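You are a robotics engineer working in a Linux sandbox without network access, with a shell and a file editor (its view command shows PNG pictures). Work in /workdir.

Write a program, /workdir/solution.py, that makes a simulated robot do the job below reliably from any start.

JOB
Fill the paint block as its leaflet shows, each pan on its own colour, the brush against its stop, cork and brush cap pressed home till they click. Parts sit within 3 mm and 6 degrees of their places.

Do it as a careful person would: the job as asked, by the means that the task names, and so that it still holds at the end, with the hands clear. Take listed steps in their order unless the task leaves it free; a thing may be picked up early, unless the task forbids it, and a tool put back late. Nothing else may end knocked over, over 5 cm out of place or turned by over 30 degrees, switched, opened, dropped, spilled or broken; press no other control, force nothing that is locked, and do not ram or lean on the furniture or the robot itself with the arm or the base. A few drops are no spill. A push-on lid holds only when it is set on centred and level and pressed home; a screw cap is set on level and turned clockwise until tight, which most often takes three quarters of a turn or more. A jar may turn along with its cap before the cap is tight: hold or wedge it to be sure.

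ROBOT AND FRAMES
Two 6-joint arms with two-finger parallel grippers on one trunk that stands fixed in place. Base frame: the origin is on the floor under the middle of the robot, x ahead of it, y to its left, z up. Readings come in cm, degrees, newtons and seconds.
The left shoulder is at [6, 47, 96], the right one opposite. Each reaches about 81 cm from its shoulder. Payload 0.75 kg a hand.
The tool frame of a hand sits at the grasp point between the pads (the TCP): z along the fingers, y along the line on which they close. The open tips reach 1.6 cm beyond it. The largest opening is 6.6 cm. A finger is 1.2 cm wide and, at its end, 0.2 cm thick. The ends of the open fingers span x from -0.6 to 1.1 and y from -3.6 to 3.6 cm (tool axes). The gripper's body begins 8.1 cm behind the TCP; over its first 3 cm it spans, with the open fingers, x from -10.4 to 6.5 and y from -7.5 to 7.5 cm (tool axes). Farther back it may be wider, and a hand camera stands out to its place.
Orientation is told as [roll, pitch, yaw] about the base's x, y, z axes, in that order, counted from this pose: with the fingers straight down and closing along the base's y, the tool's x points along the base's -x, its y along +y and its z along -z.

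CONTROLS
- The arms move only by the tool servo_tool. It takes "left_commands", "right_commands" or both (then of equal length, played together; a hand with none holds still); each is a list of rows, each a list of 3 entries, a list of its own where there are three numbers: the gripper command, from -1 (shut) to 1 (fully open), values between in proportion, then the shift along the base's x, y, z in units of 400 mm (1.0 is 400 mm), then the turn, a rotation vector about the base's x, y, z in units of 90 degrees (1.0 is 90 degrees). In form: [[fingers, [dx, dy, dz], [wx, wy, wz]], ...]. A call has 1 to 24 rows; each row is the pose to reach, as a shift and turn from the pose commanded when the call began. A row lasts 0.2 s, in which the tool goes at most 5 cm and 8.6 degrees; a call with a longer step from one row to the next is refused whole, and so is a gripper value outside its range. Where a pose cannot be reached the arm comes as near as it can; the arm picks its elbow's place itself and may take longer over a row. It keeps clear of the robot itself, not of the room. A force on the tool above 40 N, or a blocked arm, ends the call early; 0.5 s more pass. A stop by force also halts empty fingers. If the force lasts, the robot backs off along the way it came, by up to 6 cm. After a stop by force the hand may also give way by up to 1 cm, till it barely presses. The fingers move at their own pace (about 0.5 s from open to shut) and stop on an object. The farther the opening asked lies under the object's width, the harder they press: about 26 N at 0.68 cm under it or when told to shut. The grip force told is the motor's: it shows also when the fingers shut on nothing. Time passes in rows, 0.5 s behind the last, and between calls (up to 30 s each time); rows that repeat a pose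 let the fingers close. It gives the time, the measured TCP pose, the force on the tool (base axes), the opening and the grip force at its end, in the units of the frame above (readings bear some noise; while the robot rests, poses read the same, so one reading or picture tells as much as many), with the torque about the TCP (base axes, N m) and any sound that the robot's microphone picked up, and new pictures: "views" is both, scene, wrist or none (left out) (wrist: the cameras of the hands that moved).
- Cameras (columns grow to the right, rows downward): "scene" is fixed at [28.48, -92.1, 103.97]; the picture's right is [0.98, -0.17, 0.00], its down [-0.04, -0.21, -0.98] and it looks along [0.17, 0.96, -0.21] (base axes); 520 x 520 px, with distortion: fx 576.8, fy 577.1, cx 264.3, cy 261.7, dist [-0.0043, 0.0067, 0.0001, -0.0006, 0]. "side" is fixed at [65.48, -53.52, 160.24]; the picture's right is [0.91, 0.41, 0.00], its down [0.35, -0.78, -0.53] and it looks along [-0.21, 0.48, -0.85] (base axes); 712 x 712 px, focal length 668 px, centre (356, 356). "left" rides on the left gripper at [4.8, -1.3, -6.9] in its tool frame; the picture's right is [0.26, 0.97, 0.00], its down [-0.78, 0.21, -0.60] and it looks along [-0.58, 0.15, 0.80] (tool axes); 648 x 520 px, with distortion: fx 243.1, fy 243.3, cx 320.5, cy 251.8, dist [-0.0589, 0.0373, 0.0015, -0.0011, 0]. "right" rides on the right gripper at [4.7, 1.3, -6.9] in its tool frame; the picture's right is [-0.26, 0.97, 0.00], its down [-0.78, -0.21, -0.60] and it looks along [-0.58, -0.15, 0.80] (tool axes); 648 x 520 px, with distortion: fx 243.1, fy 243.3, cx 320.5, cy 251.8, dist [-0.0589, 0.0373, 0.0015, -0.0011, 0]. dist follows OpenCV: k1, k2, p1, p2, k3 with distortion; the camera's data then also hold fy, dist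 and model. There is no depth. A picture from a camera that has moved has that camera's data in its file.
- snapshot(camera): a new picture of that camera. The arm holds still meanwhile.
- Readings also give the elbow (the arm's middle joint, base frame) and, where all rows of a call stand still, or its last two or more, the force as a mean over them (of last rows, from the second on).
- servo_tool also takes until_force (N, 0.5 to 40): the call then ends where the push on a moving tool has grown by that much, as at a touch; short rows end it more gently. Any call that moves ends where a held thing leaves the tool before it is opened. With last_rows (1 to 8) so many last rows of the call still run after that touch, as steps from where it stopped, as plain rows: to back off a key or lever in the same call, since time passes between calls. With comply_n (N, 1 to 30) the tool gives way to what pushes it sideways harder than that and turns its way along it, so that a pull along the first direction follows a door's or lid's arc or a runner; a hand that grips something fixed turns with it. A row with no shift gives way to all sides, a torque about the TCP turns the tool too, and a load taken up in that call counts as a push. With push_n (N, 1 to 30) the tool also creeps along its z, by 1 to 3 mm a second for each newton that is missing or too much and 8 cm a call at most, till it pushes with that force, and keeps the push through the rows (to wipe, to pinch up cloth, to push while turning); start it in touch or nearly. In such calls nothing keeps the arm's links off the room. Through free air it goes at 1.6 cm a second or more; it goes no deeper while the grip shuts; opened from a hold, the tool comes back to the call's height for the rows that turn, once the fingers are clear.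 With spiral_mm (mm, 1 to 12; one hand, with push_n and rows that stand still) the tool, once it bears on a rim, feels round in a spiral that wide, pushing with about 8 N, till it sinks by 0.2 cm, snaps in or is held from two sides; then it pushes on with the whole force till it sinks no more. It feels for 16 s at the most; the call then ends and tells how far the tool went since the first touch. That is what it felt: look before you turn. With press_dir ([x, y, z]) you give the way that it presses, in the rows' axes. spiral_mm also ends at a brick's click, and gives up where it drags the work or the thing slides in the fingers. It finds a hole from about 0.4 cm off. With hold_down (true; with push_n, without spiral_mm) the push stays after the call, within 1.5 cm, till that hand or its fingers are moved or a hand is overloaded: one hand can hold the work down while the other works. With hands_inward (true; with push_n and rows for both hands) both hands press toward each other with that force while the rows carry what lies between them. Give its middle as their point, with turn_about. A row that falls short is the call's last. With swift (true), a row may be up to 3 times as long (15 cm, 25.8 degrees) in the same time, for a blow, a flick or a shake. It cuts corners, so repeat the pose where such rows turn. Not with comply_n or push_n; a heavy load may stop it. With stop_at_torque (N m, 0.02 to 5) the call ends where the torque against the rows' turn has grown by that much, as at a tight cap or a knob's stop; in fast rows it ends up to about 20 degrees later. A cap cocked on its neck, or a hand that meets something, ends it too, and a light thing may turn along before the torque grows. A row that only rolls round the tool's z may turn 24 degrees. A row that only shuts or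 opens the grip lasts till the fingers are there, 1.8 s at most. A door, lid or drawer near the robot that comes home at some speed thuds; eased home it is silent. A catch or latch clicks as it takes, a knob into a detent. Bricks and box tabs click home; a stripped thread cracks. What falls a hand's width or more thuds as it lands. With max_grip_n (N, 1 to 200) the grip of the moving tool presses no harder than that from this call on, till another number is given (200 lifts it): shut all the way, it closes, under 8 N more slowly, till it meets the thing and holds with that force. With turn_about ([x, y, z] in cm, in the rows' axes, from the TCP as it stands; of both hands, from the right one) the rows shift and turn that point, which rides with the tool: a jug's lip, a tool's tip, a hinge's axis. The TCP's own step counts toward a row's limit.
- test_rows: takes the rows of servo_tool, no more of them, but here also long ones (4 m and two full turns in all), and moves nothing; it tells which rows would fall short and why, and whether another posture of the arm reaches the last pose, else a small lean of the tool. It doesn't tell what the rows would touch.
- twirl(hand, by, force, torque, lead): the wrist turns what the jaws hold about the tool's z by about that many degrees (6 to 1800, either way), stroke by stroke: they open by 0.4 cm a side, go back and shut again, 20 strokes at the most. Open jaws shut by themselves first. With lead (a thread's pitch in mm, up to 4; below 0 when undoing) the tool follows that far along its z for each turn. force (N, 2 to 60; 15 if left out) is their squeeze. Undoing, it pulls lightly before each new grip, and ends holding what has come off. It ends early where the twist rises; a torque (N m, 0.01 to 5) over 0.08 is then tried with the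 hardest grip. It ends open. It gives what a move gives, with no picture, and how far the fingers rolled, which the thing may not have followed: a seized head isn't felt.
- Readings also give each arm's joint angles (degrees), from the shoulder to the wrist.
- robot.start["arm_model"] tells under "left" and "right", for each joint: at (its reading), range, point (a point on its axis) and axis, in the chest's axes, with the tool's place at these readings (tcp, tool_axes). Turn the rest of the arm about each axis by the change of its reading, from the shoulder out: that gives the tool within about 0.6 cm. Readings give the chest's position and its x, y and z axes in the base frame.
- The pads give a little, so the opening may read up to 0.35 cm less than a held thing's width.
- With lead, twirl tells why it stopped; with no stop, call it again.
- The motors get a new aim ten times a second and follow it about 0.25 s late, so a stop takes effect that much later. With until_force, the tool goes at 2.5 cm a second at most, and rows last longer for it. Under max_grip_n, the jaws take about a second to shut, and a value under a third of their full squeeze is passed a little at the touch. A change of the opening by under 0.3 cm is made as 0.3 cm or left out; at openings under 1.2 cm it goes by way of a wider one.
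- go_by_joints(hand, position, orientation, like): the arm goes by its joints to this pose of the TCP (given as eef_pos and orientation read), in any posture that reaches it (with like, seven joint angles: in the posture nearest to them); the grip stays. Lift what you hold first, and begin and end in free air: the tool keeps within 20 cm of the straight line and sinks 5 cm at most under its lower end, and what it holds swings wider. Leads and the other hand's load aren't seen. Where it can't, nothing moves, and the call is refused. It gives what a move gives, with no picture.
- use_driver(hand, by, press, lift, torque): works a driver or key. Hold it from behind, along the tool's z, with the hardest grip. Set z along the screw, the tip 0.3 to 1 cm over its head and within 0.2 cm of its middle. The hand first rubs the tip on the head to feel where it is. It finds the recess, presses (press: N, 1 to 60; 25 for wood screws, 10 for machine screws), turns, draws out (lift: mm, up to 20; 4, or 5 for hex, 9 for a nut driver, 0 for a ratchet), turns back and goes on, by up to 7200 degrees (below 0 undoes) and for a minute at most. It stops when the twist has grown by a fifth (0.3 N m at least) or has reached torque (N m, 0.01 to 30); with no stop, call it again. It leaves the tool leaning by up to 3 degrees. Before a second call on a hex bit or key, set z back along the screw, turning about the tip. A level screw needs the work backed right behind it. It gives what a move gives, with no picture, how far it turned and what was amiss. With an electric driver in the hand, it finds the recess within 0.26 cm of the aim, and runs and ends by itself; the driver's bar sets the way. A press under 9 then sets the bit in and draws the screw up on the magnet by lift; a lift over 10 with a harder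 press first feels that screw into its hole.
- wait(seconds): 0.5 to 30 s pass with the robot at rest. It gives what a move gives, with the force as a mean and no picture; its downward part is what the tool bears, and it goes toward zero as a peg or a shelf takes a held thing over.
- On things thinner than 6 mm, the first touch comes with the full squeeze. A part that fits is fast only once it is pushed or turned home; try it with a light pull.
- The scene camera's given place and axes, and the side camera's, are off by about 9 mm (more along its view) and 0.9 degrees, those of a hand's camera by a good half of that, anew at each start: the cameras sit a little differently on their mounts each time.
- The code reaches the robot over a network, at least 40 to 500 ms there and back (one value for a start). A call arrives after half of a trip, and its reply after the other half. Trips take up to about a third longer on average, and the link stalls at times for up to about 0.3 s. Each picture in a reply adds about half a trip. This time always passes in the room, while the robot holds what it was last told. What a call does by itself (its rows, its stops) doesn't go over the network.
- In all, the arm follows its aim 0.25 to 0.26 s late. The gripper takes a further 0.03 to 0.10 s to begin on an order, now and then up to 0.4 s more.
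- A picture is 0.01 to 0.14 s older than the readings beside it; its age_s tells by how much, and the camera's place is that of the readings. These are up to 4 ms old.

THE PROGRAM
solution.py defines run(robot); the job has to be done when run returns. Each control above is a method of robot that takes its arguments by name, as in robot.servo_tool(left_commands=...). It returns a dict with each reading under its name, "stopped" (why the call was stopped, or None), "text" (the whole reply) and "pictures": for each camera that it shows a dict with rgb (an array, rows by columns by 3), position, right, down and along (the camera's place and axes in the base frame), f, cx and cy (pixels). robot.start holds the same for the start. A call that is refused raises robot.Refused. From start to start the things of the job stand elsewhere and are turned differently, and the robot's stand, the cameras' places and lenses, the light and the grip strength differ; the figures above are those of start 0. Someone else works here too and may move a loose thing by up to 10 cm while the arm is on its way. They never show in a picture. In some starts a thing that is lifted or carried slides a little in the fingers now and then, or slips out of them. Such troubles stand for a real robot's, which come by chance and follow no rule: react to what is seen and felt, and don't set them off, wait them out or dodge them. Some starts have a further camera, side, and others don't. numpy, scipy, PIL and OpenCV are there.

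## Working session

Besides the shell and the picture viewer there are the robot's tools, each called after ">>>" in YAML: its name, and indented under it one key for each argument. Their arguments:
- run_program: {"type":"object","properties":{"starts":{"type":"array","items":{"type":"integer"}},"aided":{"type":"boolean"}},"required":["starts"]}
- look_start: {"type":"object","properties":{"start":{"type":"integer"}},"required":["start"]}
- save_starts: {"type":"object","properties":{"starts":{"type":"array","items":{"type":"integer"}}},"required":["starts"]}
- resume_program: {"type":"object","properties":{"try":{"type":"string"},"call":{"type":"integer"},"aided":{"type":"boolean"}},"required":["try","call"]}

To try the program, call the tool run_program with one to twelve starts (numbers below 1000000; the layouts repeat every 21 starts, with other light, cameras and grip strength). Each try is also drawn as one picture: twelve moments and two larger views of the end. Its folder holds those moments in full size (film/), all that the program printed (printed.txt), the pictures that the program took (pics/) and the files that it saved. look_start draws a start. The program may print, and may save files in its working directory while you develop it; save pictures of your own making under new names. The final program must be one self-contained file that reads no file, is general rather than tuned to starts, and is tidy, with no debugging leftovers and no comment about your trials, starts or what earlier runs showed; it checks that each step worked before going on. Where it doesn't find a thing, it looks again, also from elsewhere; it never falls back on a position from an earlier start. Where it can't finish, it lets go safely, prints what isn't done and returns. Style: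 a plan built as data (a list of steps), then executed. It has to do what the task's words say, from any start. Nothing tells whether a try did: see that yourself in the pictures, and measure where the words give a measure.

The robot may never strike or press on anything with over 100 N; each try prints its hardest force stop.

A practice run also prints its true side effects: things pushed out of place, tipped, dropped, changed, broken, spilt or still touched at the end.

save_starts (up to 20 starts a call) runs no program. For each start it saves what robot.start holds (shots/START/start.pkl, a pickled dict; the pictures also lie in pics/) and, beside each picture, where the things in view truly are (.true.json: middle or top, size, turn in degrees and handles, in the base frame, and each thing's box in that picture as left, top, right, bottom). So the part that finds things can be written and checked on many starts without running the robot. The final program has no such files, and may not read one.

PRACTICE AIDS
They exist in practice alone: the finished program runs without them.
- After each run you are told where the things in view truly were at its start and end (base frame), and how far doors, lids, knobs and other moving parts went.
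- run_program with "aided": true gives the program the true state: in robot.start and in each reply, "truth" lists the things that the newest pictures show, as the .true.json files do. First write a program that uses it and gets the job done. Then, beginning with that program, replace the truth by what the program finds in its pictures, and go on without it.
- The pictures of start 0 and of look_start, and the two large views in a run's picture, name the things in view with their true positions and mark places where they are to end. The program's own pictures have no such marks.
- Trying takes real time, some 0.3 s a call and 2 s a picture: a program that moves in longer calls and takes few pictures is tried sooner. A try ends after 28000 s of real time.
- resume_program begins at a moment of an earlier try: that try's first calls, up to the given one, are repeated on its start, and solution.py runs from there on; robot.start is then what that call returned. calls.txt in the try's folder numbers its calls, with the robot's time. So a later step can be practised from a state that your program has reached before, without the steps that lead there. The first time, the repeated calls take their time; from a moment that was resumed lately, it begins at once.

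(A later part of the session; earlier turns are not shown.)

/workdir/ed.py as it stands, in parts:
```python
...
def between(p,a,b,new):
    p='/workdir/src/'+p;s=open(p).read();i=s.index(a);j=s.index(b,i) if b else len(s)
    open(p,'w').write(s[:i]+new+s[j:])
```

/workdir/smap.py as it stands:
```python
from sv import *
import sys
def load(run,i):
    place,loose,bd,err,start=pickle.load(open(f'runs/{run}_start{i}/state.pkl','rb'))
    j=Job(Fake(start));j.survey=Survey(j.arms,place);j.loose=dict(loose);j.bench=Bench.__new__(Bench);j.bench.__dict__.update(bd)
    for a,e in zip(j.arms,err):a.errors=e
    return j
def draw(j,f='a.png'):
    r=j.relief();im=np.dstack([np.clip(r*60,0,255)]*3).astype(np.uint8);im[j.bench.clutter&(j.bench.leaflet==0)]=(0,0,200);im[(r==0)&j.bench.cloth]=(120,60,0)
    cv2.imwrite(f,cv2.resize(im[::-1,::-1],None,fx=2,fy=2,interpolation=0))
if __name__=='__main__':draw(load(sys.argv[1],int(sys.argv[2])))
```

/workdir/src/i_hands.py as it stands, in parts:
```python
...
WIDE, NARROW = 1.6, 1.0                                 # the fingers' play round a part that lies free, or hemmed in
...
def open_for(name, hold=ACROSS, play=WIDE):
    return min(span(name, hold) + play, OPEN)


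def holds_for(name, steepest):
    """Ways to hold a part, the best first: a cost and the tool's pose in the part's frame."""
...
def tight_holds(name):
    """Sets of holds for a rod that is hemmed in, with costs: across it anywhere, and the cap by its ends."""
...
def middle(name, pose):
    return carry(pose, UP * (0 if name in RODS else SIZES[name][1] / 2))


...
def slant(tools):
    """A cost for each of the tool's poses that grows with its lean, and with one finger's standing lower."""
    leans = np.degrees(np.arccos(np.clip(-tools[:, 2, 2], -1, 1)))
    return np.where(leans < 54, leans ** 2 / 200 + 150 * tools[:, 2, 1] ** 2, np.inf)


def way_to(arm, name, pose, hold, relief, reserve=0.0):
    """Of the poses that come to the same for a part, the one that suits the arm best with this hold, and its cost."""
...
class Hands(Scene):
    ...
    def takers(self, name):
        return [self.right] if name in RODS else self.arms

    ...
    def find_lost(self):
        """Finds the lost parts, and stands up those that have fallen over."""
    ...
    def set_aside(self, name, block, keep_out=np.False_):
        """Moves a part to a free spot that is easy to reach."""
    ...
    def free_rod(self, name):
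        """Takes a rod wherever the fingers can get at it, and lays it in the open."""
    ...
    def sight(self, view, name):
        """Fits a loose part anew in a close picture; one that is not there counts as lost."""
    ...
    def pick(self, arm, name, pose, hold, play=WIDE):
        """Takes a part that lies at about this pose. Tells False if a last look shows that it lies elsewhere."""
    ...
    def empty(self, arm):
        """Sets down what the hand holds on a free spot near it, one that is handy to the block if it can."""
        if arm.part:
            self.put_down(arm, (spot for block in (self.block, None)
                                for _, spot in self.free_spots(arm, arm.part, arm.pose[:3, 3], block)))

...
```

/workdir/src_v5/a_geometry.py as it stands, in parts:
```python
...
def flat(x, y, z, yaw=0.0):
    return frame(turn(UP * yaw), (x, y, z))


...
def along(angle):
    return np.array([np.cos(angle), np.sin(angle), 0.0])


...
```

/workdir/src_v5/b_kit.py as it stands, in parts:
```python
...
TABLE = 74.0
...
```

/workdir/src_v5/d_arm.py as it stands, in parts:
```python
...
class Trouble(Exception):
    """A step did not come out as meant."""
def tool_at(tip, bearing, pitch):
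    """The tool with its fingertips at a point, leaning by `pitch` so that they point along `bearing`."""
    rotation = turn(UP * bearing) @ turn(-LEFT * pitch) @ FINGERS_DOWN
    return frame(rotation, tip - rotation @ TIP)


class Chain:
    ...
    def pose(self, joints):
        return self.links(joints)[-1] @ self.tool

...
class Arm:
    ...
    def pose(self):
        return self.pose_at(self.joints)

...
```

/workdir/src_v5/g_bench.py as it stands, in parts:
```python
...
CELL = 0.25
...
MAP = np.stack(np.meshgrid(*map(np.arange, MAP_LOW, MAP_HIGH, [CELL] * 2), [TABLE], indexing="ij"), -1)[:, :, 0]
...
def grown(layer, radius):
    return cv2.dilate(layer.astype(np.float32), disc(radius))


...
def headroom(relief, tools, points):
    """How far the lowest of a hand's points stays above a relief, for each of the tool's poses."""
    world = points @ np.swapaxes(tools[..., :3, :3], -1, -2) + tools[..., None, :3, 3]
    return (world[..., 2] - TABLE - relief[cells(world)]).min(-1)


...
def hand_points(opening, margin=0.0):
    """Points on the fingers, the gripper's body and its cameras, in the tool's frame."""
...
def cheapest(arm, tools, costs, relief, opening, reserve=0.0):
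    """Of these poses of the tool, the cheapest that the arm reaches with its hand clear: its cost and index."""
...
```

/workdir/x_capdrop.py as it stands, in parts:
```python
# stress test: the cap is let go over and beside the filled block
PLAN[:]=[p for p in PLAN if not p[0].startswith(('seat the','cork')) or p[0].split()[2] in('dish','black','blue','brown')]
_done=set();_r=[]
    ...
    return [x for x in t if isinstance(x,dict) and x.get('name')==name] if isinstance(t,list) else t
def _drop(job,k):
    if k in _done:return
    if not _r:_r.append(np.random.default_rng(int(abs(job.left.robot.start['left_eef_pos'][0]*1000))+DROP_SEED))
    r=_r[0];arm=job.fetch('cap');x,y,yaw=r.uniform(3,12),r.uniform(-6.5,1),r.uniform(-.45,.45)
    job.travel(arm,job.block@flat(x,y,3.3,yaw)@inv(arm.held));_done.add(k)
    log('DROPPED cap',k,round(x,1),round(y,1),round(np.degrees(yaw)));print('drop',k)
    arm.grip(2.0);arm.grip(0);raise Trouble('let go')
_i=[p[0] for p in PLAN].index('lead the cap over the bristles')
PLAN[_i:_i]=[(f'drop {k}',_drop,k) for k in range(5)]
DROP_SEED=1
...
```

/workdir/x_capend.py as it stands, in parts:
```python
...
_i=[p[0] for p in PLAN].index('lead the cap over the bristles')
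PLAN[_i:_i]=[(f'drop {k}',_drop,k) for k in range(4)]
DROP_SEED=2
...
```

```bash
cd /workdir; for s in 1 4 8; do echo "=== $s"; grep -n "DROPPED" runs/034_start$s/dev.txt | cut -c1-200; done; echo; awk '/DROPPED cap 2/{f=1} f' runs/034_start1/dev.txt | grep -v "block \(left\|right\)\|^.\{1,8\}== " | cut -c1-260 | head -50
```

```text
=== 1
93:[81] DROPPED on end 0 [ 51.   -12.25  76.1 ] [{'name': 'brass brush cap', 'centre': [50.8, -12.0, 76.1], 'size': [1.3, 1.3, 4.2], 'yaw': -108.0, 'tilt': 180, 'foot_top_z': [74.0, 78.2]}]
140:[121] DROPPED cap 1 11.2 -5.3 -15
179:[147] DROPPED cap 2 10.3 -1.8 4
=== 4
103:[89] DROPPED on end 0 [ 41.   -13.25  76.1 ] [{'name': 'brass brush cap', 'centre': [40.8, -13.2, 76.1], 'size': [1.3, 1.3, 4.2], 'yaw': 133.0, 'tilt': 0, 'foot_top_z': [74.0, 78.2]}]
154:[129] DROPPED cap 1 11.1 -0.9 -13
193:[157] DROPPED cap 2 11.4 -4.9 5
233:[184] DROPPED cap 3 10.7 -5.8 -15
=== 8
128:[119] DROPPED on end 0 [ 52.  -12.   76.1] [{'name': 'brass brush cap', 'centre': [52.4, -11.8, 76.1], 'size': [1.3, 1.3, 4.2], 'yaw': -96.0, 'tilt': 180, 'foot_top_z': [74.0, 78.2]}]
165:[150] DROPPED cap 1 10.1 0.6 -12

[147] DROPPED cap 2 10.3 -1.8 4
[149]    note ['heard: thud'] None
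[149] TROUBLE let go ['act', '_drop']
[152]    FOUND BLOCK [46.05  2.75 -1.59]
[152] block [ 46.05   2.75 -90.91] front 36.25 {'red': [49.8, 24.1], 'orange': [58.3, 34.1], 'yellow': [55.7, 25.0], 'blue': [67.6, 28.8], 'purple': [42.0, 34.5], 'pink': [61.0, 17.5], 'brown': [43.7, 15.4], 'pot': [64.0, -16.6], 'cork': [43.5, -28.4], 'green'
[154]    recognise; still lost ['cap']
[154]    CAP lost TRUE [{'name': 'brass brush cap', 'centre': [19.6, -1.2, 5.2], 'size': [1.3, 1.3, 4.2], 'yaw': -135.0, 'tilt': 90, 'foot_top_z': [4.4, 6.0]}]
[158]    recognise; still lost ['cap']
[158]    CAP lost TRUE [{'name': 'brass brush cap', 'centre': [19.6, -1.2, 5.2], 'size': [1.3, 1.3, 4.2], 'yaw': -135.0, 'tilt': 90, 'foot_top_z': [4.4, 6.0]}]
[163]    recognise; still lost ['cap']
[163]    CAP lost TRUE [{'name': 'brass brush cap', 'centre': [19.6, -1.2, 5.2], 'size': [1.3, 1.3, 4.2], 'yaw': -135.0, 'tilt': 90, 'foot_top_z': [4.4, 6.0]}]
[163]    resting search 4 cap 0.36 [76.81  9.71 74.  ] tilt 0 top 0
[163]    resting search 4 cap 0.38 [ 73.78 -10.45  74.  ] tilt 0 top 0
[167]    recognise; still lost ['cap']
[167]    CAP lost TRUE [{'name': 'brass brush cap', 'centre': [19.6, -1.2, 5.2], 'size': [1.3, 1.3, 4.2], 'yaw': -135.0, 'tilt': 90, 'foot_top_z': [4.4, 6.0]}]
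[172]    recognise; still lost ['cap']
[172]    CAP lost TRUE [{'name': 'brass brush cap', 'centre': [19.6, -1.2, 5.2], 'size': [1.3, 1.3, 4.2], 'yaw': -135.0, 'tilt': 90, 'foot_top_z': [4.4, 6.0]}]
[172] TROUBLE not in sight: cap ['act', '_drop', 'fetch', 'find_lost', 'search']
[174]    FOUND BLOCK [46.08  2.76 -1.59]
[174] block [ 46.08   2.76 -90.93] front 36.25 {'red': [49.8, 24.1], 'orange': [58.3, 34.1], 'yellow': [55.7, 25.0], 'blue': [67.6, 28.8], 'purple': [42.0, 34.5], 'pink': [61.0, 17.5], 'brown': [43.7, 15.4], 'pot': [64.0, -16.6], 'cork': [43.5, -28.4], 'green'
[176]    recognise; still lost ['cap']
[176]    CAP lost TRUE [{'name': 'brass brush cap', 'centre': [19.6, -1.2, 5.2], 'size': [1.3, 1.3, 4.2], 'yaw': -135.0, 'tilt': 90, 'foot_top_z': [4.4, 6.0]}]
[176]    resting search 2 cap 0.39 [39.28  7.23 75.6 ] tilt 0 top 0
[176]    resting search 2 cap 0.42 [39.05  5.42 75.6 ] tilt 0 top 0
[180]    recognise; still lost ['cap']
[180]    CAP lost TRUE [{'name': 'brass brush cap', 'centre': [19.6, -1.2, 5.2], 'size': [1.3, 1.3, 4.2], 'yaw': -135.0, 'tilt': 90, 'foot_top_z': [4.4, 6.0]}]
[180]    resting search 4 cap 0.41 [ 73.41 -13.45  74.  ] tilt 0 top 0
[180]    resting search 4 cap 0.45 [76.73 -5.36 74.  ] tilt 0 top 0
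[185]    recognise; still lost ['cap']
[185]    CAP lost TRUE [{'name': 'brass brush cap', 'centre': [19.6, -1.2, 5.2], 'size': [1.3, 1.3, 4.2], 'yaw': -135.0, 'tilt': 90, 'foot_top_z': [4.4, 6.0]}]
[189]    recognise; still lost ['cap']
[189]    CAP lost TRUE [{'name': 'brass brush cap', 'centre': [19.6, -1.2, 5.2], 'size': [1.3, 1.3, 4.2], 'yaw': -135.0, 'tilt': 90, 'foot_top_z': [4.4, 6.0]}]
[194]    recognise; still lost ['cap']
[194]    CAP lost TRUE [{'name': 'brass brush cap', 'centre': [19.6, -1.2, 5.2], 'size': [1.3, 1.3, 4.2], 'yaw': -135.0, 'tilt': 90, 'foot_top_z': [4.4, 6.0]}]
[194]    resting search 4 cap 0.55 [42.15  9.79 75.6 ] tilt 0 top 0
[198]    recognise; still lost ['cap']
[198]    CAP lost TRUE [{'name': 'brass brush cap', 'centre': [19.6, -1.2, 5.2], 'size': [1.3, 1.3, 4.2], 'yaw': -135.0, 'tilt': 90, 'foot_top_z': [4.4, 6.0]}]
[198]    resting find_fallen 2 cap 0.18 [39.64  7.96 75.6 ] tilt 0 top 0
[198] TROUBLE not in sight: cap ['act', '_drop', 'fetch', 'find_lost', 'search']
[200]    FOUND BLOCK [46.04  2.77 -1.59]
[200] block [ 46.04   2.77 -90.99] front 36.25 {'red': [49.8, 24.1], 'orange': [58.3, 34.1], 'yellow': [55.7, 25.0], 'blue': [67.6, 28.8], 'purple': [42.0, 34.5], 'pink': [61.0, 17.5], 'brown': [43.7, 15.4], 'pot': [64.0, -16.6], 'cork': [43.5, -28.4], 'green'
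[203]    recognise; still lost ['cap']
[203]    CAP lost TRUE [{'name': 'brass brush cap', 'centre': [19.6, -1.2, 5.2], 'size': [1.3, 1.3, 4.2], 'yaw': -135.0, 'tilt': 90, 'foot_top_z': [4.4, 6.0]}]
[207]    recognise; still lost ['cap']
[207]    CAP lost TRUE [{'name': 'brass brush cap', 'centre': [19.6, -1.2, 5.2], 'size': [1.3, 1.3, 4.2], 'yaw': -135.0, 'tilt': 90, 'foot_top_z': [4.4, 6.0]}]
[207]    resting search 4 cap 0.38 [73.69 -9.4  74.  ] tilt 0 top 0
[207]    resting search 4 cap 0.38 [ 73.46 -13.47  74.  ] tilt 0 top 0
[212]    recognise; still lost ['cap']
[212]    CAP lost TRUE [{'name': 'brass brush cap', 'centre': [19.6, -1.2, 5.2], 'size': [1.3, 1.3, 4.2], 'yaw': -135.0, 'tilt': 90, 'foot_top_z': [4.4, 6.0]}]
[212]    resting search 4 cap 0.47 [ 73.76 -10.38  74.  ] tilt 0 top 0
```

```bash
cd /workdir && awk '/DROPPED cap 3/{f=1} f' runs/034_start4/dev.txt | grep -v "block \(left\|right\)\|^.\{1,8\}== " | cut -c1-260 | head -30; echo; awk '/DROPPED cap 1/{f=1} f' runs/034_start8/dev.txt | grep -v "block \(left\|right\)\|^.\{1,8\}== " | cut -c1-260 | head -30
```

```text
[184] DROPPED cap 3 10.7 -5.8 -15
[186] TROUBLE let go ['act', '_drop']
[189]    FOUND BLOCK [45.88  4.63 -1.52]
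[189] block [ 45.88   4.63 -86.92] front 36.0 {'orange': [62.4, 31.0], 'yellow': [63.7, 23.4], 'blue': [58.1, 24.3], 'purple': [47.1, 21.4], 'pink': [63.8, 17.8], 'brown': [45.0, 34.5], 'green': [52.4, 19.7], 'pot': [59.7, -13.8], 'cork': [63.9, -23.8], 'red':
[191]    resting recognise 2 cap 0.20 [39.65 -7.68 74.  ] tilt 0 top 0
[191]    recognise; still lost []
[191]    CAP [40.25 -6.48 75.73] yaw -93 pitch 42 in block [10.79 -6.23  0.13] TRUE [{'name': 'brass brush cap', 'centre': [40.0, -6.3, 75.8], 'size': [1.3, 1.3, 4.2], 'yaw': -12.0, 'tilt': 130, 'foot_top_z': [73.9, 77.7]}]
[191] pick cap right at [40.25 -6.48 75.73] lean 45 swerve -143
[192]    CAP [40.21 -6.4  75.65] yaw -96 pitch 41 in block [10.73 -6.25  0.05] TRUE [{'name': 'brass brush cap', 'centre': [40.0, -6.3, 75.8], 'size': [1.3, 1.3, 4.2], 'yaw': -12.0, 'tilt': 130, 'foot_top_z': [73.9, 77.7]}]
[195]    tight hold [ 0.    0.   -0.35] span 1.3
[195]    picked True 1.19 [0.07 0.   0.13 0.02 0.   0.09]
[195] TROUBLE there is no room to put the cap down ['act', 'thread', 'fetch', 'g', 'free_rod', 'empty', 'g', 'put_down']
[197]    FOUND BLOCK [45.85  4.66 -1.52]
[197] TROUBLE there is no room to put the cap down ['act', 'recover', 'empty', 'g', 'put_down']
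[197] block [ 45.85   4.66 -86.97] front 36.0 {'orange': [62.4, 31.0], 'yellow': [63.7, 23.4], 'blue': [58.1, 24.3], 'purple': [47.1, 21.4], 'pink': [63.8, 17.8], 'brown': [45.0, 34.5], 'green': [52.4, 19.7], 'pot': [59.7, -13.8], 'cork': [63.9, -23.8], 'red':
[197] TROUBLE a hand is not free ['act', 'thread', 'fetch']
[199]    FOUND BLOCK [45.89  4.66 -1.52]
[199] TROUBLE there is no room to put the cap down ['act', 'recover', 'empty', 'g', 'put_down']
[199] block [ 45.89   4.66 -86.96] front 36.0 {'orange': [62.4, 31.0], 'yellow': [63.7, 23.4], 'blue': [58.1, 24.3], 'purple': [47.1, 21.4], 'pink': [63.8, 17.8], 'brown': [45.0, 34.5], 'green': [52.4, 19.7], 'pot': [59.7, -13.8], 'cork': [63.9, -23.8], 'red':
[199] TROUBLE a hand is not free ['act', 'thread', 'fetch']
[201]    FOUND BLOCK [45.9   4.69 -1.52]
[201] TROUBLE there is no room to put the cap down ['act', 'recover', 'empty', 'g', 'put_down']
[201] block [ 45.9    4.69 -86.92] front 36.0 {'orange': [62.4, 31.0], 'yellow': [63.7, 23.4], 'blue': [58.1, 24.3], 'purple': [47.1, 21.4], 'pink': [63.8, 17.8], 'brown': [45.0, 34.5], 'green': [52.4, 19.7], 'pot': [59.7, -13.8], 'cork': [63.9, -23.8], 'red':
[201] TROUBLE a hand is not free ['act', 'thread', 'fetch']
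[203]    FOUND BLOCK [45.9   4.66 -1.52]
[203] TROUBLE there is no room to put the cap down ['act', 'recover', 'empty', 'g', 'put_down']
[203] block [ 45.9    4.66 -86.96] front 36.0 {'orange': [62.4, 31.0], 'yellow': [63.7, 23.4], 'blue': [58.1, 24.3], 'purple': [47.1, 21.4], 'pink': [63.8, 17.8], 'brown': [45.0, 34.5], 'green': [52.4, 19.7], 'pot': [59.7, -13.8], 'cork': [63.9, -23.8], 'red':
[203] TROUBLE a hand is not free ['act', 'thread', 'fetch']
[205]    FOUND BLOCK [45.89  4.7  -1.52]
[205] TROUBLE there is no room to put the cap down ['act', 'recover', 'empty', 'g', 'put_down']

[150] DROPPED cap 1 10.1 0.6 -12
[152] TROUBLE let go ['act', '_drop']
[155]    FOUND BLOCK [45.57  2.54 -1.47]
[155] block [ 45.57   2.54 -84.51] front 35.75 {'orange': [66.0, 22.4], 'yellow': [48.2, 15.6], 'blue': [62.9, 15.8], 'purple': [42.6, 24.3], 'brown': [40.6, 16.0], 'pot': [57.6, -33.4], 'cork': [64.3, -40.2], 'red': [46.6, 20.8], 'green': [54.7, 17.3], 'pink'
[157]    resting recognise 2 cap 0.10 [ 69.   -11.84  74.  ] tilt 0 top 0
[157]    recognise; still lost []
[157]    CAP [ 68.22 -13.5   74.66] yaw 80 pitch 0 in block [18.13 21.01 -0.94] TRUE [{'name': 'brass brush cap', 'centre': [68.4, -13.1, 74.6], 'size': [1.3, 1.3, 4.2], 'yaw': 169.0, 'tilt': 90, 'foot_top_z': [73.7, 75.5]}]
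[158]    sight cap 1.00 0.96 [ 68.13 -13.42  74.63] [-0.1   0.08 -0.03  0.98 -0.17 -0.92]
[158]    CAP [ 68.13 -13.42  74.63] yaw 79 pitch -1 in block [18.04 20.92 -0.97] TRUE [{'name': 'brass brush cap', 'centre': [68.4, -13.1, 74.6], 'size': [1.3, 1.3, 4.2], 'yaw': 169.0, 'tilt': 90, 'foot_top_z': [73.7, 75.5]}]
[158]    mouth False [87.34 78.12 39.47] [187.11 144.44  64.58] [ 68.13 -13.42  74.63] 79.21625615573272
[158] TROUBLE the fingers can't get at the cap ['act', '_drop', 'fetch', 'set_aside', 'g', 'free_rod']
[160]    FOUND BLOCK [45.59  2.55 -1.48]
[160] block [ 45.59   2.55 -84.53] front 35.75 {'orange': [66.0, 22.4], 'yellow': [48.2, 15.6], 'blue': [62.9, 15.8], 'purple': [42.6, 24.3], 'brown': [40.6, 16.0], 'pot': [57.6, -33.4], 'cork': [64.3, -40.2], 'red': [46.6, 20.8], 'green': [54.7, 17.3], 'pink'
[160] TROUBLE the fingers can't get at the cap ['act', '_drop', 'fetch', 'set_aside', 'g', 'free_rod']
[162]    FOUND BLOCK [45.54  2.58 -1.48]
[162] block [ 45.54   2.58 -84.53] front 35.75 {'orange': [66.0, 22.4], 'yellow': [48.2, 15.6], 'blue': [62.9, 15.8], 'purple': [42.6, 24.3], 'brown': [40.6, 16.0], 'pot': [57.6, -33.4], 'cork': [64.3, -40.2], 'red': [46.6, 20.8], 'green': [54.7, 17.3], 'pink'
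[162] TROUBLE the fingers can't get at the cap ['act', '_drop', 'fetch', 'set_aside', 'g', 'free_rod']
[164]    FOUND BLOCK [45.55  2.56 -1.48]
[174]    LOST orange
[174]    LOST yellow
[174]    LOST blue
[174]    LOST purple
[174]    LOST brown
[174]    LOST pot
[174]    LOST cork
[174]    LOST red
[174]    LOST green
[174]    LOST pink
[174]    LOST cap
[174]    resting recognise 8 orange 0.70 [66.   22.57 74.8 ] tilt 0 top 0
```

```bash
cd /workdir && cat > z10.py <<'EOF'
from smap import *
j=load('034',8);arm=j.right
relief=np.zeros(MAP.shape[:2],np.float32)
def ok(name,pose):
    r=''
    for cost,hold in holds_for(name,54):
        if way_to(arm,name,pose,hold,relief,-.8)[1] is not None:r='g';break
    for (holds,costs),t in zip(tight_holds(name),'ae'):
        tools=pose@holds
        if cheapest(arm,tools,costs+slant(tools),relief,open_for(name,holds[0],NARROW),-.8)[1] is not None:r+=t
    return r or '-'
b=np.radians(25)
for name in('cap','brush'):
  print(name)
  for d in(62,65,67,69,71,73,75):
    p=arm.chain.shoulder[:2]+d*along(b)[:2]
    print(d,*[f'{ok(name,flat(*p,TABLE+.65,b+np.radians(y))):4s}' for y in range(0,181,15)])
EOF
python z10.py; sed -n 1,120p src/d_arm.py
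```

```text
cap
62 ga   ga   gae  gae  gae  ge   ge   ge   gae  gae  gae  ga   a   
65 ga   ga   ga   gae  ge   ge   ge   ge   ge   gae  ga   ga   a   
67 ga   ga   ga   gae  e    e    e    e    e    gae  ga   ga   a   
69 ga   ga   ga   -    e    e    e    e    e    -    a    a    a   
71 ga   ga   a    -    e    e    e    e    e    -    a    a    a   
73 a    a    -    -    -    e    e    e    -    -    -    a    a   
75 -    -    -    -    -    -    -    -    -    -    -    -    -   
brush
62 a    ga   ga   ga   ga   g    g    g    ga   ga   ga   ga   ga  
65 a    ga   ga   ga   ga   g    g    g    ga   ga   ga   ga   ga  
67 a    a    ga   a    -    -    -    -    -    ga   ga   ga   ga  
69 a    a    a    a    -    -    -    -    -    a    ga   ga   ga  
71 a    a    a    -    -    -    -    -    -    -    a    ga   ga  
73 a    a    a    -    -    -    -    -    -    -    a    a    ga  
75 a    a    a    -    -    -    -    -    -    -    -    a    a   
# ---------------------------------------------------------------- the arms

JOINTS = [0, 1, 3, 4, 5, 6]
FINGERS_DOWN = np.diag([-1.0, 1.0, -1.0])

# How far each joint sags for each cm that the upper arm, the forearm and the hand stand out.
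SAG = np.radians([[0, 0, 0], [0.88, 0.63, 0.16], [0, 0.43, 0.22], [0, 0, 0], [0, 0, 0.27], [0, 0, 0]]) / 30
PLAY = np.radians([0.1, 0.17, 0.35, 0.14, 0.17, 0.14])  # half of each joint's friction band, with no load
PLAY_PER_SAG = np.array([0, 0.54, 0, 0, 0, 0])
STIFFNESS = 100 * np.array([43, 265, 227, 10.4, 37.1, 10.4])    # of each joint, N cm per radian
SPAN = 60.6                                             # from the shoulder to the wrist, stretched out
WRIST, TIP = np.array([0.0, 0.0, -20.0]), np.array([0.25, 0.0, 1.6])    # in the tool's frame
OPEN = 6.6


class Trouble(Exception):
    """A step did not come out as meant."""


def tool_at(tip, bearing, pitch):
    """The tool with its fingertips at a point, leaning by `pitch` so that they point along `bearing`."""
    rotation = turn(UP * bearing) @ turn(-LEFT * pitch) @ FINGERS_DOWN
    return frame(rotation, tip - rotation @ TIP)


class Chain:
    """An arm's kinematics as its motors read them."""

    def __init__(self, start, side):
        model = start["arm_model"][side]
        chest = frame(np.array(start["chest axes"]).T, start["chest position"])
        self.home = np.radians(model["at"])[JOINTS]
        self.range = np.radians(model["range"])[JOINTS]
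        self.points = carry(chest, model["point"])[JOINTS]
        self.axes = unit(np.array(model["axis"])[JOINTS] @ chest[:3, :3].T)
        self.tool = chest @ frame(upright(np.array(model["tool_axes"]).T), model["tcp"])
        self.shoulder = self.points[1]

    def links(self, joints):
        links = [np.eye(4)]
        for axis, point, angle in zip(self.axes, self.points, joints - self.home):
            rotation = turn(axis * angle)
            links.append(links[-1] @ frame(rotation, point - rotation @ point))
        return np.array(links)

    def pose(self, joints):
        return self.links(joints)[-1] @ self.tool

    def motion(self, joints):
        """The tool's pose, and the step that it makes for each joint's turn."""
        links = self.links(joints)
        tool = links[-1] @ self.tool
        axes = np.einsum("nij,nj->ni", links[:-1, :3, :3], self.axes)
        points = np.einsum("nij,nj->ni", links[:-1, :3, :3], self.points) + links[:-1, :3, 3]
        return tool, np.hstack([np.cross(axes, tool[:3, 3] - points), axes]).T

    def lead(self, joints, ways=0):
        """How far the aim lies from the joints when they have come to rest from turning these ways (1, -1 or 0)."""
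        links = self.links(joints)
        bends = [carry(links[k], self.points[k]) for k in (1, 2, 4)] + [carry(links[-1], self.tool[:3, 3])]
        sag = SAG @ np.diff(bends, axis=0) @ np.cross(links[1][:3, :3] @ self.axes[1], UP)
        return ways * (PLAY + PLAY_PER_SAG * abs(sag)) - sag

    def solve(self, pose, joints):
        """The joint angles near `joints` that give this pose, or None."""
        for _ in range(40):
            tool, jacobian = self.motion(joints)
            step = np.linalg.lstsq(jacobian, gap(tool, pose), rcond=None)[0]
            joints = joints + step * min(1.0, 0.3 / max(abs(step).max(), 1e-9))
            if abs(step).max() < 1e-4:
                return joints
        return None

    def posture(self, pose):
        """The elbow-up joint angles for a pose, or None."""
        bearing = heading(carry(pose, WRIST) - self.shoulder)
        roll = wrap(bearing + np.pi / 2 - heading(pose[:3, 1]))
        mirror = np.sign(self.axes[0, 2])
        joints = self.solve(pose, np.array([mirror * bearing, 0.8, 1.0, 0.0, 1.1, mirror * roll]))
        return None if joints is None else wrap(joints)

    def allows(self, joints, with_room):
        """Whether the joints are within their ranges and the wrist is bent, with room to move on if asked for."""
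        margin = np.radians([5, 0.5, 5, 8, 5, 8] if with_room else [2, 0.5, 2, 2, 2, 2])
        return (joints is not None and joints[4] > (0.25 if with_room else 0.12)
                and ((self.range[:, 0] + margin < joints) & (joints < self.range[:, 1] - margin)).all())


class Arm:
    """One arm. Its poses are true ones: readings corrected by what its camera has shown."""

    def __init__(self, robot, side):
        self.robot, self.side = robot, side
        self.chain = Chain(robot.start, side)
        self.errors = np.zeros(18)                      # of the joints, at the tool, at the shoulder
        self.joints = self.chain.home
        self.aim = self.joints + 0.75 * self.chain.lead(self.joints)
        self.drift = np.zeros(6)                        # of the aim, beyond what weight and friction explain
        self.width = OPEN
        self.reply = robot.start
        self.mount = self.drawn_mount = inv(self.chain.tool) @ View(robot.start["pictures"][side]).pose
        self.cloth = CLOTH                              # as its camera last showed it
        self.part, self.held = None, None               # what it holds, and that part's pose in the tool's frame
        self.hold = None                                # the tool's pose in that part's frame when it was taken
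        self.parked = self.clicked = False

    def reading(self, name):
        return self.reply[f"{self.side}_{name}"]

    def footing(self, errors):
        shoulder = frame(origin=self.chain.shoulder)
        return nudged(shoulder, errors[12:]) @ inv(shoulder)

    def pose_at(self, joints, errors=None):
        errors = self.errors if errors is None else errors
        return self.footing(errors) @ self.chain.pose(joints + errors[:6]) @ nudged(np.eye(4), errors[6:12])

    @property
    def pose(self):
        return self.pose_at(self.joints)
```

```bash
cd /workdir && python - <<'EOF'
from ed import *
between('i_hands.py','def tight_holds(name):','def middle(','''def tight_holds(name):
    """Sets of holds for a rod that lies badly, each with the angle by which shutting turns the rod, and with costs.

    The fingers go across it anywhere, round the cap by its ends or, as a last resort, aslant over its middle.
    """
    places = np.arange(-1.5, 1.6, 0.25) if name == "cap" else np.arange(-5.5, 3.6, 0.5)
    sets = [(0, [(x, 0, -0.35) for x in places], (0, 180))]
    sets += [(0, list(product([0], (-0.4, 0, 0.4), (-0.25, 0.2))), (90, -90))] * (name == "cap")
    sets += [(skew, [(0, 0, -0.35)], (0, 180)) for skew in (-0.7, -0.35, 0.35, 0.7)]
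    for skew, tips, bearings in sets:
        ways = list(product(tips, np.radians(bearings), np.radians((-30, -15, 0, 15, 30, 42))))
        costs = [2 * np.hypot(x, y) + 20 * (z > 0) + 250 * abs(skew) for (x, y, z), _, _ in ways]
        yield skew, np.array([tool_at(*way) for way in ways]), np.array(costs)


''')
between('i_hands.py','    def free_rod(self, name):','    def sight(','''    def free_rod(self, name):
        """Takes a rod wherever the fingers can get at it, and lays it in the open."""
        relief, options = self.relief(name), []
        if name in self.stuck:
            relief = -grown(-relief, CELL)
        for arm, (skew, holds, costs) in product(self.arms, tight_holds(name)):
            pose, play = self.loose[name] @ flat(0, 0, 0, skew), NARROW + 3.2 * abs(skew)
            tools, opening = pose @ holds, open_for(name, holds[0], play)
            cost, best = cheapest(arm, tools, costs + slant(tools), relief, opening, -0.8)
            if best is not None:
                options.append((cost + 25 * (arm not in self.takers(name)), arm, pose, holds[best], play))
        if not options:
            self.stuck.add(name)
            raise Trouble(f"the fingers can't get at the {name}")
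        _, arm, pose, hold, play = min(options, key=lambda option: option[0])
        if self.pick(arm, name, pose, hold, play):
            self.empty(arm)

''')
EOF
cat > z11.py <<'EOF'
from smap import *
for name in('cap','brush'):
  for lean in(-45,-40,-35,-30,30,35,40,42,45):
    print(name,lean,[headroom(np.zeros(MAP.shape[:2]),flat(50,0,TABLE+.65)@tool_at(t,b,np.radians(lean))[None],hand_points(2.9,.2)).round(2) for t,b in(((0,0,-.35),0),((0,0,-.25),np.pi/2))])
EOF
python z11.py
```

```text
cap -45 [array([-1.08]), array([-0.98])]
cap -40 [array([-0.14]), array([-0.04])]
cap -35 [array([-0.1]), array([0.])]
cap -30 [array([-0.05]), array([0.06])]
cap 30 [array([-0.05]), array([0.05])]
cap 35 [array([-0.11]), array([-0.01])]
cap 40 [array([-0.16]), array([-0.06])]
cap 42 [array([-0.18]), array([-0.08])]
cap 45 [array([-0.2]), array([-0.1])]
brush -45 [array([-1.08]), array([-0.98])]
brush -40 [array([-0.14]), array([-0.04])]
brush -35 [array([-0.1]), array([0.])]
brush -30 [array([-0.05]), array([0.06])]
brush 30 [array([-0.05]), array([0.05])]
brush 35 [array([-0.11]), array([-0.01])]
brush 40 [array([-0.16]), array([-0.06])]
brush 42 [array([-0.18]), array([-0.08])]
brush 45 [array([-0.2]), array([-0.1])]
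```

```bash
cd /workdir && sed -i 's/np.radians((-30, -15, 0, 15, 30, 42))/np.radians(range(-30, 46, 15))/' src/i_hands.py && python - <<'EOF'
s=open('z10.py').read()
s=s.replace("""for (holds,costs),t in zip(tight_holds(name),'ae'):
        tools=pose@holds""","""for (skew,holds,costs),t in zip(tight_holds(name),'aeSssS' if name=='cap' else 'aSssS'):
        tools=pose@flat(0,0,0,skew)@holds""").replace("NARROW),","NARROW+3.2*abs(skew)),").replace(":4s",":6s")
open('z10.py','w').write(s)
s=open('x_capdrop.py').read()
i=s.index("def _drop");j=s.index("_i=[p[0]")
s=s[:i]+'''_th=tight_holds;_force=[None]
def tight_holds(name):
    for skew,h,c in _th(name):yield skew,h,c-(1000 if _force[0] is not None and abs(abs(skew)-_force[0])<.01 else 0)
def _drop(job,k):
    if k in _done:return
    _done.add(k);job.find_lost();name='cap' if k<2 else 'brush'
    if k==2:job.set_aside('brush',job.block)
    _force[0]=(.35,.7)[k%2]
    try:job.free_rod(name)
    finally:_force[0]=None
    print('skew',k,name,name in job.loose)
'''+s[j:]
s=s.replace("'lead the cap over the bristles'","'lay the brush against its stop'").replace("range(5)","range(4)").replace("('dish','black','blue','brown')","('dish',)")
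open('x_skew.py','w').write(s)
EOF
python z10.py; python build.py dev_log.py x_skew.py; awk 'length>120' src/*.py
```

```text
cap
62 gaSssS gaSssS gaeSssS gaeSss gaeSs  geSsS  geSssS geSsS  gaesS  gaessS gaeSssS gaSssS aSssS 
65 gaSssS gaSssS gaSss  gaeSs  geSs   geSs   geSS   gesS   gesS   gaesS  gassS  gaSssS aSssS 
67 gaSssS gaSss  gaSs   gaeSs  eSs    eS     e      eS     esS    gaesS  gasS   gassS  aSssS 
69 gass   gaSss  gaSs   Ss     eS     eS     e      eS     eS     sS     asS    assS   ass   
71 gass   gaSs   aSs    Ss     eS     e      e      e      eS     sS     asS    asS    ass   
73 a      as     -      S      -      e      e      e      -      S      -      as     a     
75 -      -      -      -      -      -      -      -      -      -      -      -      -     
brush
62 aSssS  gaSssS gaSssS gaSss  gaSs   gSsS   gSssS  gSsS   gasS   gassS  gaSssS gaSssS gaSssS
65 aSssS  gaSssS gaSss  gaSs   gaSs   gSs    gSS    gsS    gasS   gasS   gassS  gaSssS gaSssS
67 aSssS  aSss   gaSs   aSs    Ss     S      -      S      sS     gasS   gasS   gassS  gaSssS
69 ass    aSss   aSs    aSs    S      S      -      S      S      asS    gasS   gassS  gass  
71 ass    aSs    aSs    Ss     S      -      -      -      S      sS     asS    gasS   gass  
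73 a      as     a      S      -      -      -      -      -      S      a      as     ga    
75 a      a      a      -      -      -      -      -      -      -      -      a      a     
```

>>> run_program:
  starts: [0,2,6,7]
  aided: true

```text
start 0: the program ran to its end; ended at 499 s after 165 calls; force stops 0; side effects: none; picture: runs/035_start0/film.png
truly, at the start (base frame, cm): paint block middle [55.0, -7.1, 75.3], turned -98.0 degrees; yellow paint pan middle [53.0, 24.3, 74.8], turned 145.0 degrees; orange paint pan middle [52.5, 17.6, 74.8], turned -84.0 degrees; red paint pan middle [39.5, -6.5, 74.8], turned 55.0 degrees; pink paint pan middle [62.1, 12.1, 74.8], turned -113.0 degrees; purple paint pan middle [40.6, 25.5, 74.8], turned -78.0 degrees; blue paint pan middle [60.5, 17.3, 74.8], turned 82.0 degrees; green paint pan middle [55.3, 8.4, 74.8], turned -90.0 degrees; brown paint pan middle [40.7, 12.9, 74.8], turned -21.0 degrees; black paint pan middle [42.4, 19.0, 74.8], turned -140.0 degrees; teal water pot middle [50.3, -43.4, 76.1], turned 66.0 degrees; white mixing dish middle [58.3, -32.1, 74.9], turned 167.0 degrees; pocket brush middle [40.9, -18.4, 75.2], turned -4.0 degrees; cork stopper middle [39.7, -30.3, 75.1], turned -80.0 degrees; brass brush cap middle [52.0, -22.1, 74.6], turned -27.0 degrees; brush rest middle [41.1, -16.9, 74.6], turned -94.0 degrees
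truly, at the end (base frame, cm): paint block middle [45.8, 2.2, 75.3], turned -100.0 degrees; yellow paint pan middle [53.0, 24.3, 74.8], turned 145.0 degrees; orange paint pan middle [52.5, 17.6, 74.8], turned -84.0 degrees; red paint pan middle [45.9, -23.0, 74.8], turned 16.0 degrees; pink paint pan middle [62.1, 12.1, 74.8], turned -113.0 degrees; purple paint pan middle [40.6, 25.5, 74.8], turned -78.0 degrees; blue paint pan middle [60.5, 17.3, 74.8], turned 82.0 degrees; green paint pan middle [58.0, 22.1, 74.8], turned -78.0 degrees; brown paint pan middle [48.0, 20.4, 74.8], turned -9.0 degrees; black paint pan middle [42.4, 19.0, 74.8], turned -140.0 degrees; teal water pot middle [50.3, -43.4, 76.1], turned 66.0 degrees; white mixing dish middle [43.1, -4.1, 75.8], turned -160.0 degrees; pocket brush middle [39.2, 3.7, 76.2], turned -10.0 degrees; cork stopper middle [39.7, -30.3, 75.1], turned -80.0 degrees; brass brush cap middle [38.4, -1.1, 76.2], turned -10.0 degrees; iris leaf quill middle [28.2, 44.3, 75.2], turned 0.0 degrees
skew 0 cap True
skew 1 cap True
drop 2: the brush is not between the fingers
skew 3 brush False
the paint block is filled

start 2: the program ran to its end; ended at 375 s after 141 calls; force stops 0; side effects: none; picture: runs/035_start2/film.png
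truly, at the start (base frame, cm): paint block middle [54.9, 2.8, 75.3], turned -97.0 degrees; yellow paint pan middle [64.8, 24.2, 74.8], turned -123.0 degrees; orange paint pan middle [58.7, 31.1, 74.8], turned -81.0 degrees; red paint pan middle [59.4, 16.9, 74.8], turned -11.0 degrees; pink paint pan middle [64.6, 17.5, 74.8], turned -90.0 degrees; purple paint pan middle [40.1, 30.2, 74.8], turned -93.0 degrees; blue paint pan middle [53.2, 27.2, 74.8], turned -100.0 degrees; green paint pan middle [52.2, 17.9, 74.8], turned -171.0 degrees; brown paint pan middle [39.8, 14.4, 74.8], turned -54.0 degrees; black paint pan middle [40.6, 21.2, 74.8], turned 78.0 degrees; teal water pot middle [41.2, 4.5, 76.1], turned -1.0 degrees; white mixing dish middle [54.1, -17.2, 74.9], turned -109.0 degrees; pocket brush middle [45.2, -17.3, 75.2], turned 28.0 degrees; cork stopper middle [60.9, -28.6, 75.1], turned 19.0 degrees; brass brush cap middle [43.7, -28.1, 74.6], turned -133.0 degrees; brush rest middle [44.6, -16.0, 74.6], turned -62.0 degrees
truly, at the end (base frame, cm): paint block middle [45.3, 0.7, 75.3], turned -99.0 degrees; yellow paint pan middle [64.8, 24.2, 74.8], turned -123.0 degrees; orange paint pan middle [58.7, 31.1, 74.8], turned -81.0 degrees; red paint pan middle [59.4, 16.9, 74.8], turned -11.0 degrees; pink paint pan middle [64.6, 17.5, 74.8], turned -90.0 degrees; purple paint pan middle [40.1, 30.2, 74.8], turned -93.0 degrees; blue paint pan middle [53.2, 27.2, 74.8], turned -100.0 degrees; green paint pan middle [52.2, 17.9, 74.8], turned -171.0 degrees; brown paint pan middle [39.8, 14.4, 74.8], turned -54.0 degrees; black paint pan middle [40.6, 21.2, 74.8], turned 78.0 degrees; teal water pot middle [40.4, -22.9, 76.1], turned -22.0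 degrees; white mixing dish middle [42.7, -5.6, 75.8], turned -93.0 degrees; pocket brush middle [38.8, 2.0, 76.2], turned 170.0 degrees; cork stopper middle [60.9, -28.6, 75.1], turned 19.0 degrees; brass brush cap middle [38.1, -2.8, 76.2], turned -9.0 degrees; pine needle quill middle [35.8, 54.3, 75.2], turned 0.0 degrees
skew 0 cap True
skew 1 cap True
drop 2: the brush is not between the fingers
drop 3: the brush is not between the fingers
the paint block is filled

start 6: the program ran to its end; ended at 410 s after 153 calls; force stops 0; side effects: none; picture: runs/035_start6/film.png
truly, at the start (base frame, cm): paint block middle [57.5, -6.6, 75.3], turned -92.0 degrees; yellow paint pan middle [50.8, 16.2, 74.8], turned -64.0 degrees; orange paint pan middle [58.6, 23.5, 74.8], turned -120.0 degrees; red paint pan middle [45.3, 15.8, 74.8], turned -175.0 degrees; pink paint pan middle [60.4, 7.5, 74.8], turned -96.0 degrees; purple paint pan middle [45.6, 25.5, 74.8], turned -51.0 degrees; blue paint pan middle [63.7, 17.2, 74.8], turned -69.0 degrees; green paint pan middle [42.7, 5.9, 74.8], turned -99.0 degrees; brown paint pan middle [37.7, 16.5, 74.8], turned -75.0 degrees; black paint pan middle [53.0, 24.6, 74.8], turned -21.0 degrees; teal water pot middle [66.2, -36.6, 76.1], turned -1.0 degrees; white mixing dish middle [40.7, -10.6, 74.9], turned 5.0 degrees; pocket brush middle [41.1, -23.1, 75.2], turned 9.0 degrees; cork stopper middle [53.8, -24.4, 75.1], turned 29.0 degrees; brass brush cap middle [46.1, -33.2, 74.6], turned -140.0 degrees; brush rest middle [40.9, -21.7, 74.6], turned -81.0 degrees
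truly, at the end (base frame, cm): paint block middle [45.9, 1.7, 75.3], turned -93.0 degrees; yellow paint pan middle [50.8, 16.2, 74.8], turned -64.0 degrees; orange paint pan middle [58.6, 23.5, 74.8], turned -120.0 degrees; red paint pan middle [45.3, 15.8, 74.8], turned -175.0 degrees; pink paint pan middle [60.4, 7.5, 74.8], turned -96.0 degrees; purple paint pan middle [45.6, 25.5, 74.8], turned -51.0 degrees; blue paint pan middle [63.7, 17.2, 74.8], turned -69.0 degrees; green paint pan middle [41.8, 19.8, 74.8], turned -87.0 degrees; brown paint pan middle [37.7, 16.5, 74.8], turned -75.0 degrees; black paint pan middle [53.0, 24.6, 74.8], turned -21.0 degrees; teal water pot middle [66.2, -36.6, 76.1], turned -1.0 degrees; white mixing dish middle [44.1, -4.8, 75.8], turned -15.0 degrees; pocket brush middle [39.2, 2.4, 76.2], turned -3.0 degrees; cork stopper middle [53.8, -24.4, 75.1], turned 29.0 degrees; brass brush cap middle [39.0, -2.4, 76.2], turned 177.0 degrees; iris leaf quill middle [28.2, 44.4, 75.2], turned 0.0 degrees
skew 0 cap True
skew 1 cap True
drop 2: the brush is not between the fingers
skew 3 brush True
the paint block is filled

start 7: the program ran to its end; ended at 448 s after 172 calls; force stops 0; side effects: none; picture: runs/035_start7/film.png
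truly, at the start (base frame, cm): paint block middle [58.7, -8.3, 75.3], turned -88.0 degrees; yellow paint pan middle [54.1, 14.6, 74.8], turned 52.0 degrees; orange paint pan middle [64.6, 18.4, 74.8], turned -153.0 degrees; red paint pan middle [38.7, 7.5, 74.8], turned -99.0 degrees; pink paint pan middle [58.3, 7.7, 74.8], turned -97.0 degrees; purple paint pan middle [42.4, 25.3, 74.8], turned -36.0 degrees; blue paint pan middle [65.3, 12.3, 74.8], turned -145.0 degrees; green paint pan middle [49.3, 5.8, 74.8], turned 170.0 degrees; brown paint pan middle [41.3, 15.2, 74.8], turned 133.0 degrees; black paint pan middle [46.7, 17.2, 74.8], turned -108.0 degrees; teal water pot middle [45.3, -16.0, 76.1], turned -71.0 degrees; white mixing dish middle [42.2, -4.2, 74.9], turned 63.0 degrees; pocket brush middle [41.1, -26.3, 75.2], turned 16.0 degrees; cork stopper middle [53.8, -42.1, 75.1], turned 69.0 degrees; brass brush cap middle [52.4, -29.2, 74.6], turned -10.0 degrees; brush rest middle [40.7, -24.9, 74.6], turned -74.0 degrees
truly, at the end (base frame, cm): paint block middle [45.8, 1.5, 75.3], turned -90.0 degrees; yellow paint pan middle [54.1, 14.6, 74.8], turned 52.0 degrees; orange paint pan middle [64.6, 18.4, 74.8], turned -153.0 degrees; red paint pan middle [39.9, 20.3, 74.8], turned -86.0 degrees; pink paint pan middle [57.5, 18.9, 74.8], turned -89.0 degrees; purple paint pan middle [42.4, 25.3, 74.8], turned -36.0 degrees; blue paint pan middle [65.3, 12.3, 74.8], turned -145.0 degrees; green paint pan middle [51.7, 19.5, 74.8], turned -178.0 degrees; brown paint pan middle [41.3, 15.2, 74.8], turned 133.0 degrees; black paint pan middle [46.7, 17.2, 74.8], turned -108.0 degrees; teal water pot middle [45.3, -16.0, 76.1], turned -71.0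 degrees; white mixing dish middle [44.1, -5.0, 75.8], turned 70.0 degrees; pocket brush middle [39.1, 1.9, 76.2], turned -1.0 degrees; cork stopper middle [53.8, -42.1, 75.1], turned 69.0 degrees; brass brush cap middle [39.0, -3.0, 76.2], turned 179.0 degrees; iris leaf quill middle [28.2, 44.3, 75.2], turned 0.0 degrees
skew 0 cap True
skew 1 cap True
drop 2: the brush is not between the fingers
skew 3 brush False
the paint block is filled
```

```bash
cd /workdir; for s in 0 2 7; do echo "== $s"; awk '/== drop 2/{f=1} /== lay the brush/{f=0} f' runs/035_start$s/dev.txt | grep -v "block \(left\|right\)\|^.\{1,8\}== [sl]\|CAP\|block \[" | cut -c1-200 | head -30; done
```

```text
== 0
[93] == drop 2 t 27
[93] pick brush right at [ 41.57 -19.    74.96] lean 15 swerve -132
[94]    sight brush 0.74 0.69 [ 41.52 -18.72  75.07] [-0.05  0.29  0.1   1.3  -0.08 -0.33]
[97]    picked True 1.15 [-0.03  0.   -0.04 -0.13 -0.03 -0.15]
[98]    feel brush 0.62 [ 0.1   0.02  0.29 -0.    0.27 -0.45]
[100]    press [('right', array([0., 0., 0.]), array([ 54.38, -32.76,  74.04]), [1.6, 0.3, -0.3])]
[102]    sight brush 0.67 0.60 [ 53.67 -32.94  74.87] [-0.05  0.03  0.12 -0.72  1.14 -0.02]
[102]    put down
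[102] pick brush right at [ 53.67 -32.94  74.87] lean 0 swerve -160
[104]    sight brush 0.72 0.66 [ 54.13 -32.84  75.17] [ 0.45  0.1   0.31  0.53 -1.83  0.31]
[107] TROUBLE the brush is not between the fingers ['act', '_drop', 'g', 'free_rod', '_pick', 'pick', 'clasp']
[107] == make safe t 28
[110]    FOUND BLOCK [46.61  1.49 -1.75]
[110] == draw the block near t 28
[110] == drop 0 t 28
[110] == drop 1 t 28
[110] == drop 2 t 28
[110] == drop 3 t 28
[110] pick brush right at [ 54.13 -32.84  75.17] lean 0 swerve 140
[111]    sight brush 0.95 0.14 [ 53.52 -33.23  75.29] [-0.6  -0.4   0.11 -0.13  0.44  0.43]
[111]    LOST brush
[111]    recognise; still lost ['brush']
[111]    tight hold [ 0.    0.   -0.35] span 1.3
[111]    picked False 4.55 
[111]    free_rod None
== 2
[67] == drop 2 t 25
[67] pick brush right at [ 45.41 -17.26  75.19] lean 15 swerve -99
[68]    sight brush 0.86 0.81 [ 45.39 -17.53  75.49] [-0.01 -0.27  0.3  -1.38 -0.74 -0.16]
[71]    picked True 1.15 [-0.07  0.   -0.12  0.26 -0.04 -0.14]
[73]    feel brush 0.76 [ 0.01 -0.02 -0.06 -0.   -0.33 -0.39]
[75]    press [('right', array([0., 0., 0.]), array([ 58.25, -17.98,  74.38]), [-0.7, -1.3, -0.6])]
[77]    sight brush 0.82 0.80 [ 57.85 -18.38  74.94] [ 0.11 -0.13  0.1  -0.42  0.77  0.26]
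[77]    put down
[77] pick brush right at [ 57.85 -18.38  74.94] lean 15 swerve 160
[79]    sight brush 0.71 0.68 [ 58.06 -18.37  75.15] [ 0.22  0.01  0.21  0.91 -1.66 -0.13]
[82] TROUBLE the brush is not between the fingers ['act', '_drop', 'g', 'free_rod', '_pick', 'pick', 'clasp']
[82] == make safe t 26
[85]    FOUND BLOCK [45.5   0.21 -1.71]
[85] == draw the block near t 26
[85] == drop 0 t 26
[85] == drop 1 t 26
[85] == drop 2 t 26
[85] == drop 3 t 26
[85] pick brush right at [ 58.06 -18.37  75.15] lean 15 swerve 140
[86]    sight brush 0.79 0.76 [ 57.92 -18.35  75.1 ] [-0.15  0.02 -0.05 -0.11  0.22 -1.88]
[89] TROUBLE the brush is not between the fingers ['act', '_drop', 'g', 'free_rod', '_pick', 'pick', 'clasp']
[89] == make safe t 27
[91]    FOUND BLOCK [45.49  0.21 -1.71]
[91] == draw the block near t 27
[91] == drop 0 t 27
[91] == drop 1 t 27
[91] == drop 2 t 27
[91] == drop 3 t 27
== 7
[100] == drop 2 t 29
[100] pick brush right at [ 41.07 -26.03  75.25] lean 15 swerve -105
[101]    sight brush 0.83 0.80 [ 41.18 -26.06  75.31] [ 0.11 -0.02  0.06 -0.4  -0.12 -0.06]
[104]    picked True 1.16 [ 0.07  0.   -0.06  0.09  0.17 -0.01]
[106]    feel brush 0.80 [ 0.03  0.   -0.03  0.    0.34 -0.48]
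[108]    press [('right', array([0., 0., 0.]), array([ 57.05, -17.3 ,  74.36]), [-2.3, -1.2, -0.5])]
[110]    sight brush 0.90 0.84 [ 56.52 -17.74  74.79] [ 0.09 -0.07  0.05 -0.35  0.72  0.51]
[110]    put down
[110] pick brush right at [ 56.52 -17.74  74.79] lean 0 swerve 160
[112]    sight brush 0.80 0.75 [ 56.88 -17.63  75.13] [ 0.35  0.1   0.34  0.77 -1.33 -0.24]
[115] TROUBLE the brush is not between the fingers ['act', '_drop', 'g', 'free_rod', '_pick', 'pick', 'clasp']
[115] == make safe t 30
[118]    FOUND BLOCK [46.02  1.58 -1.57]
[118] == draw the block near t 30
[118] == drop 0 t 30
[118] == drop 1 t 30
[118] == drop 2 t 30
[118] == drop 3 t 30
[118] pick brush right at [ 56.88 -17.63  75.13] lean 0 swerve -140
[120]    sight brush 0.66 0.26 [ 56.86 -17.    74.93] [ -0.01   0.63  -0.19  -0.17   0.67 -19.36]
[120]    LOST brush
[120]    recognise; still lost ['brush']
[120]    tight hold [ 0.    0.   -0.35] span 1.3
[120]    picked False 4.59 
[120]    free_rod None
```

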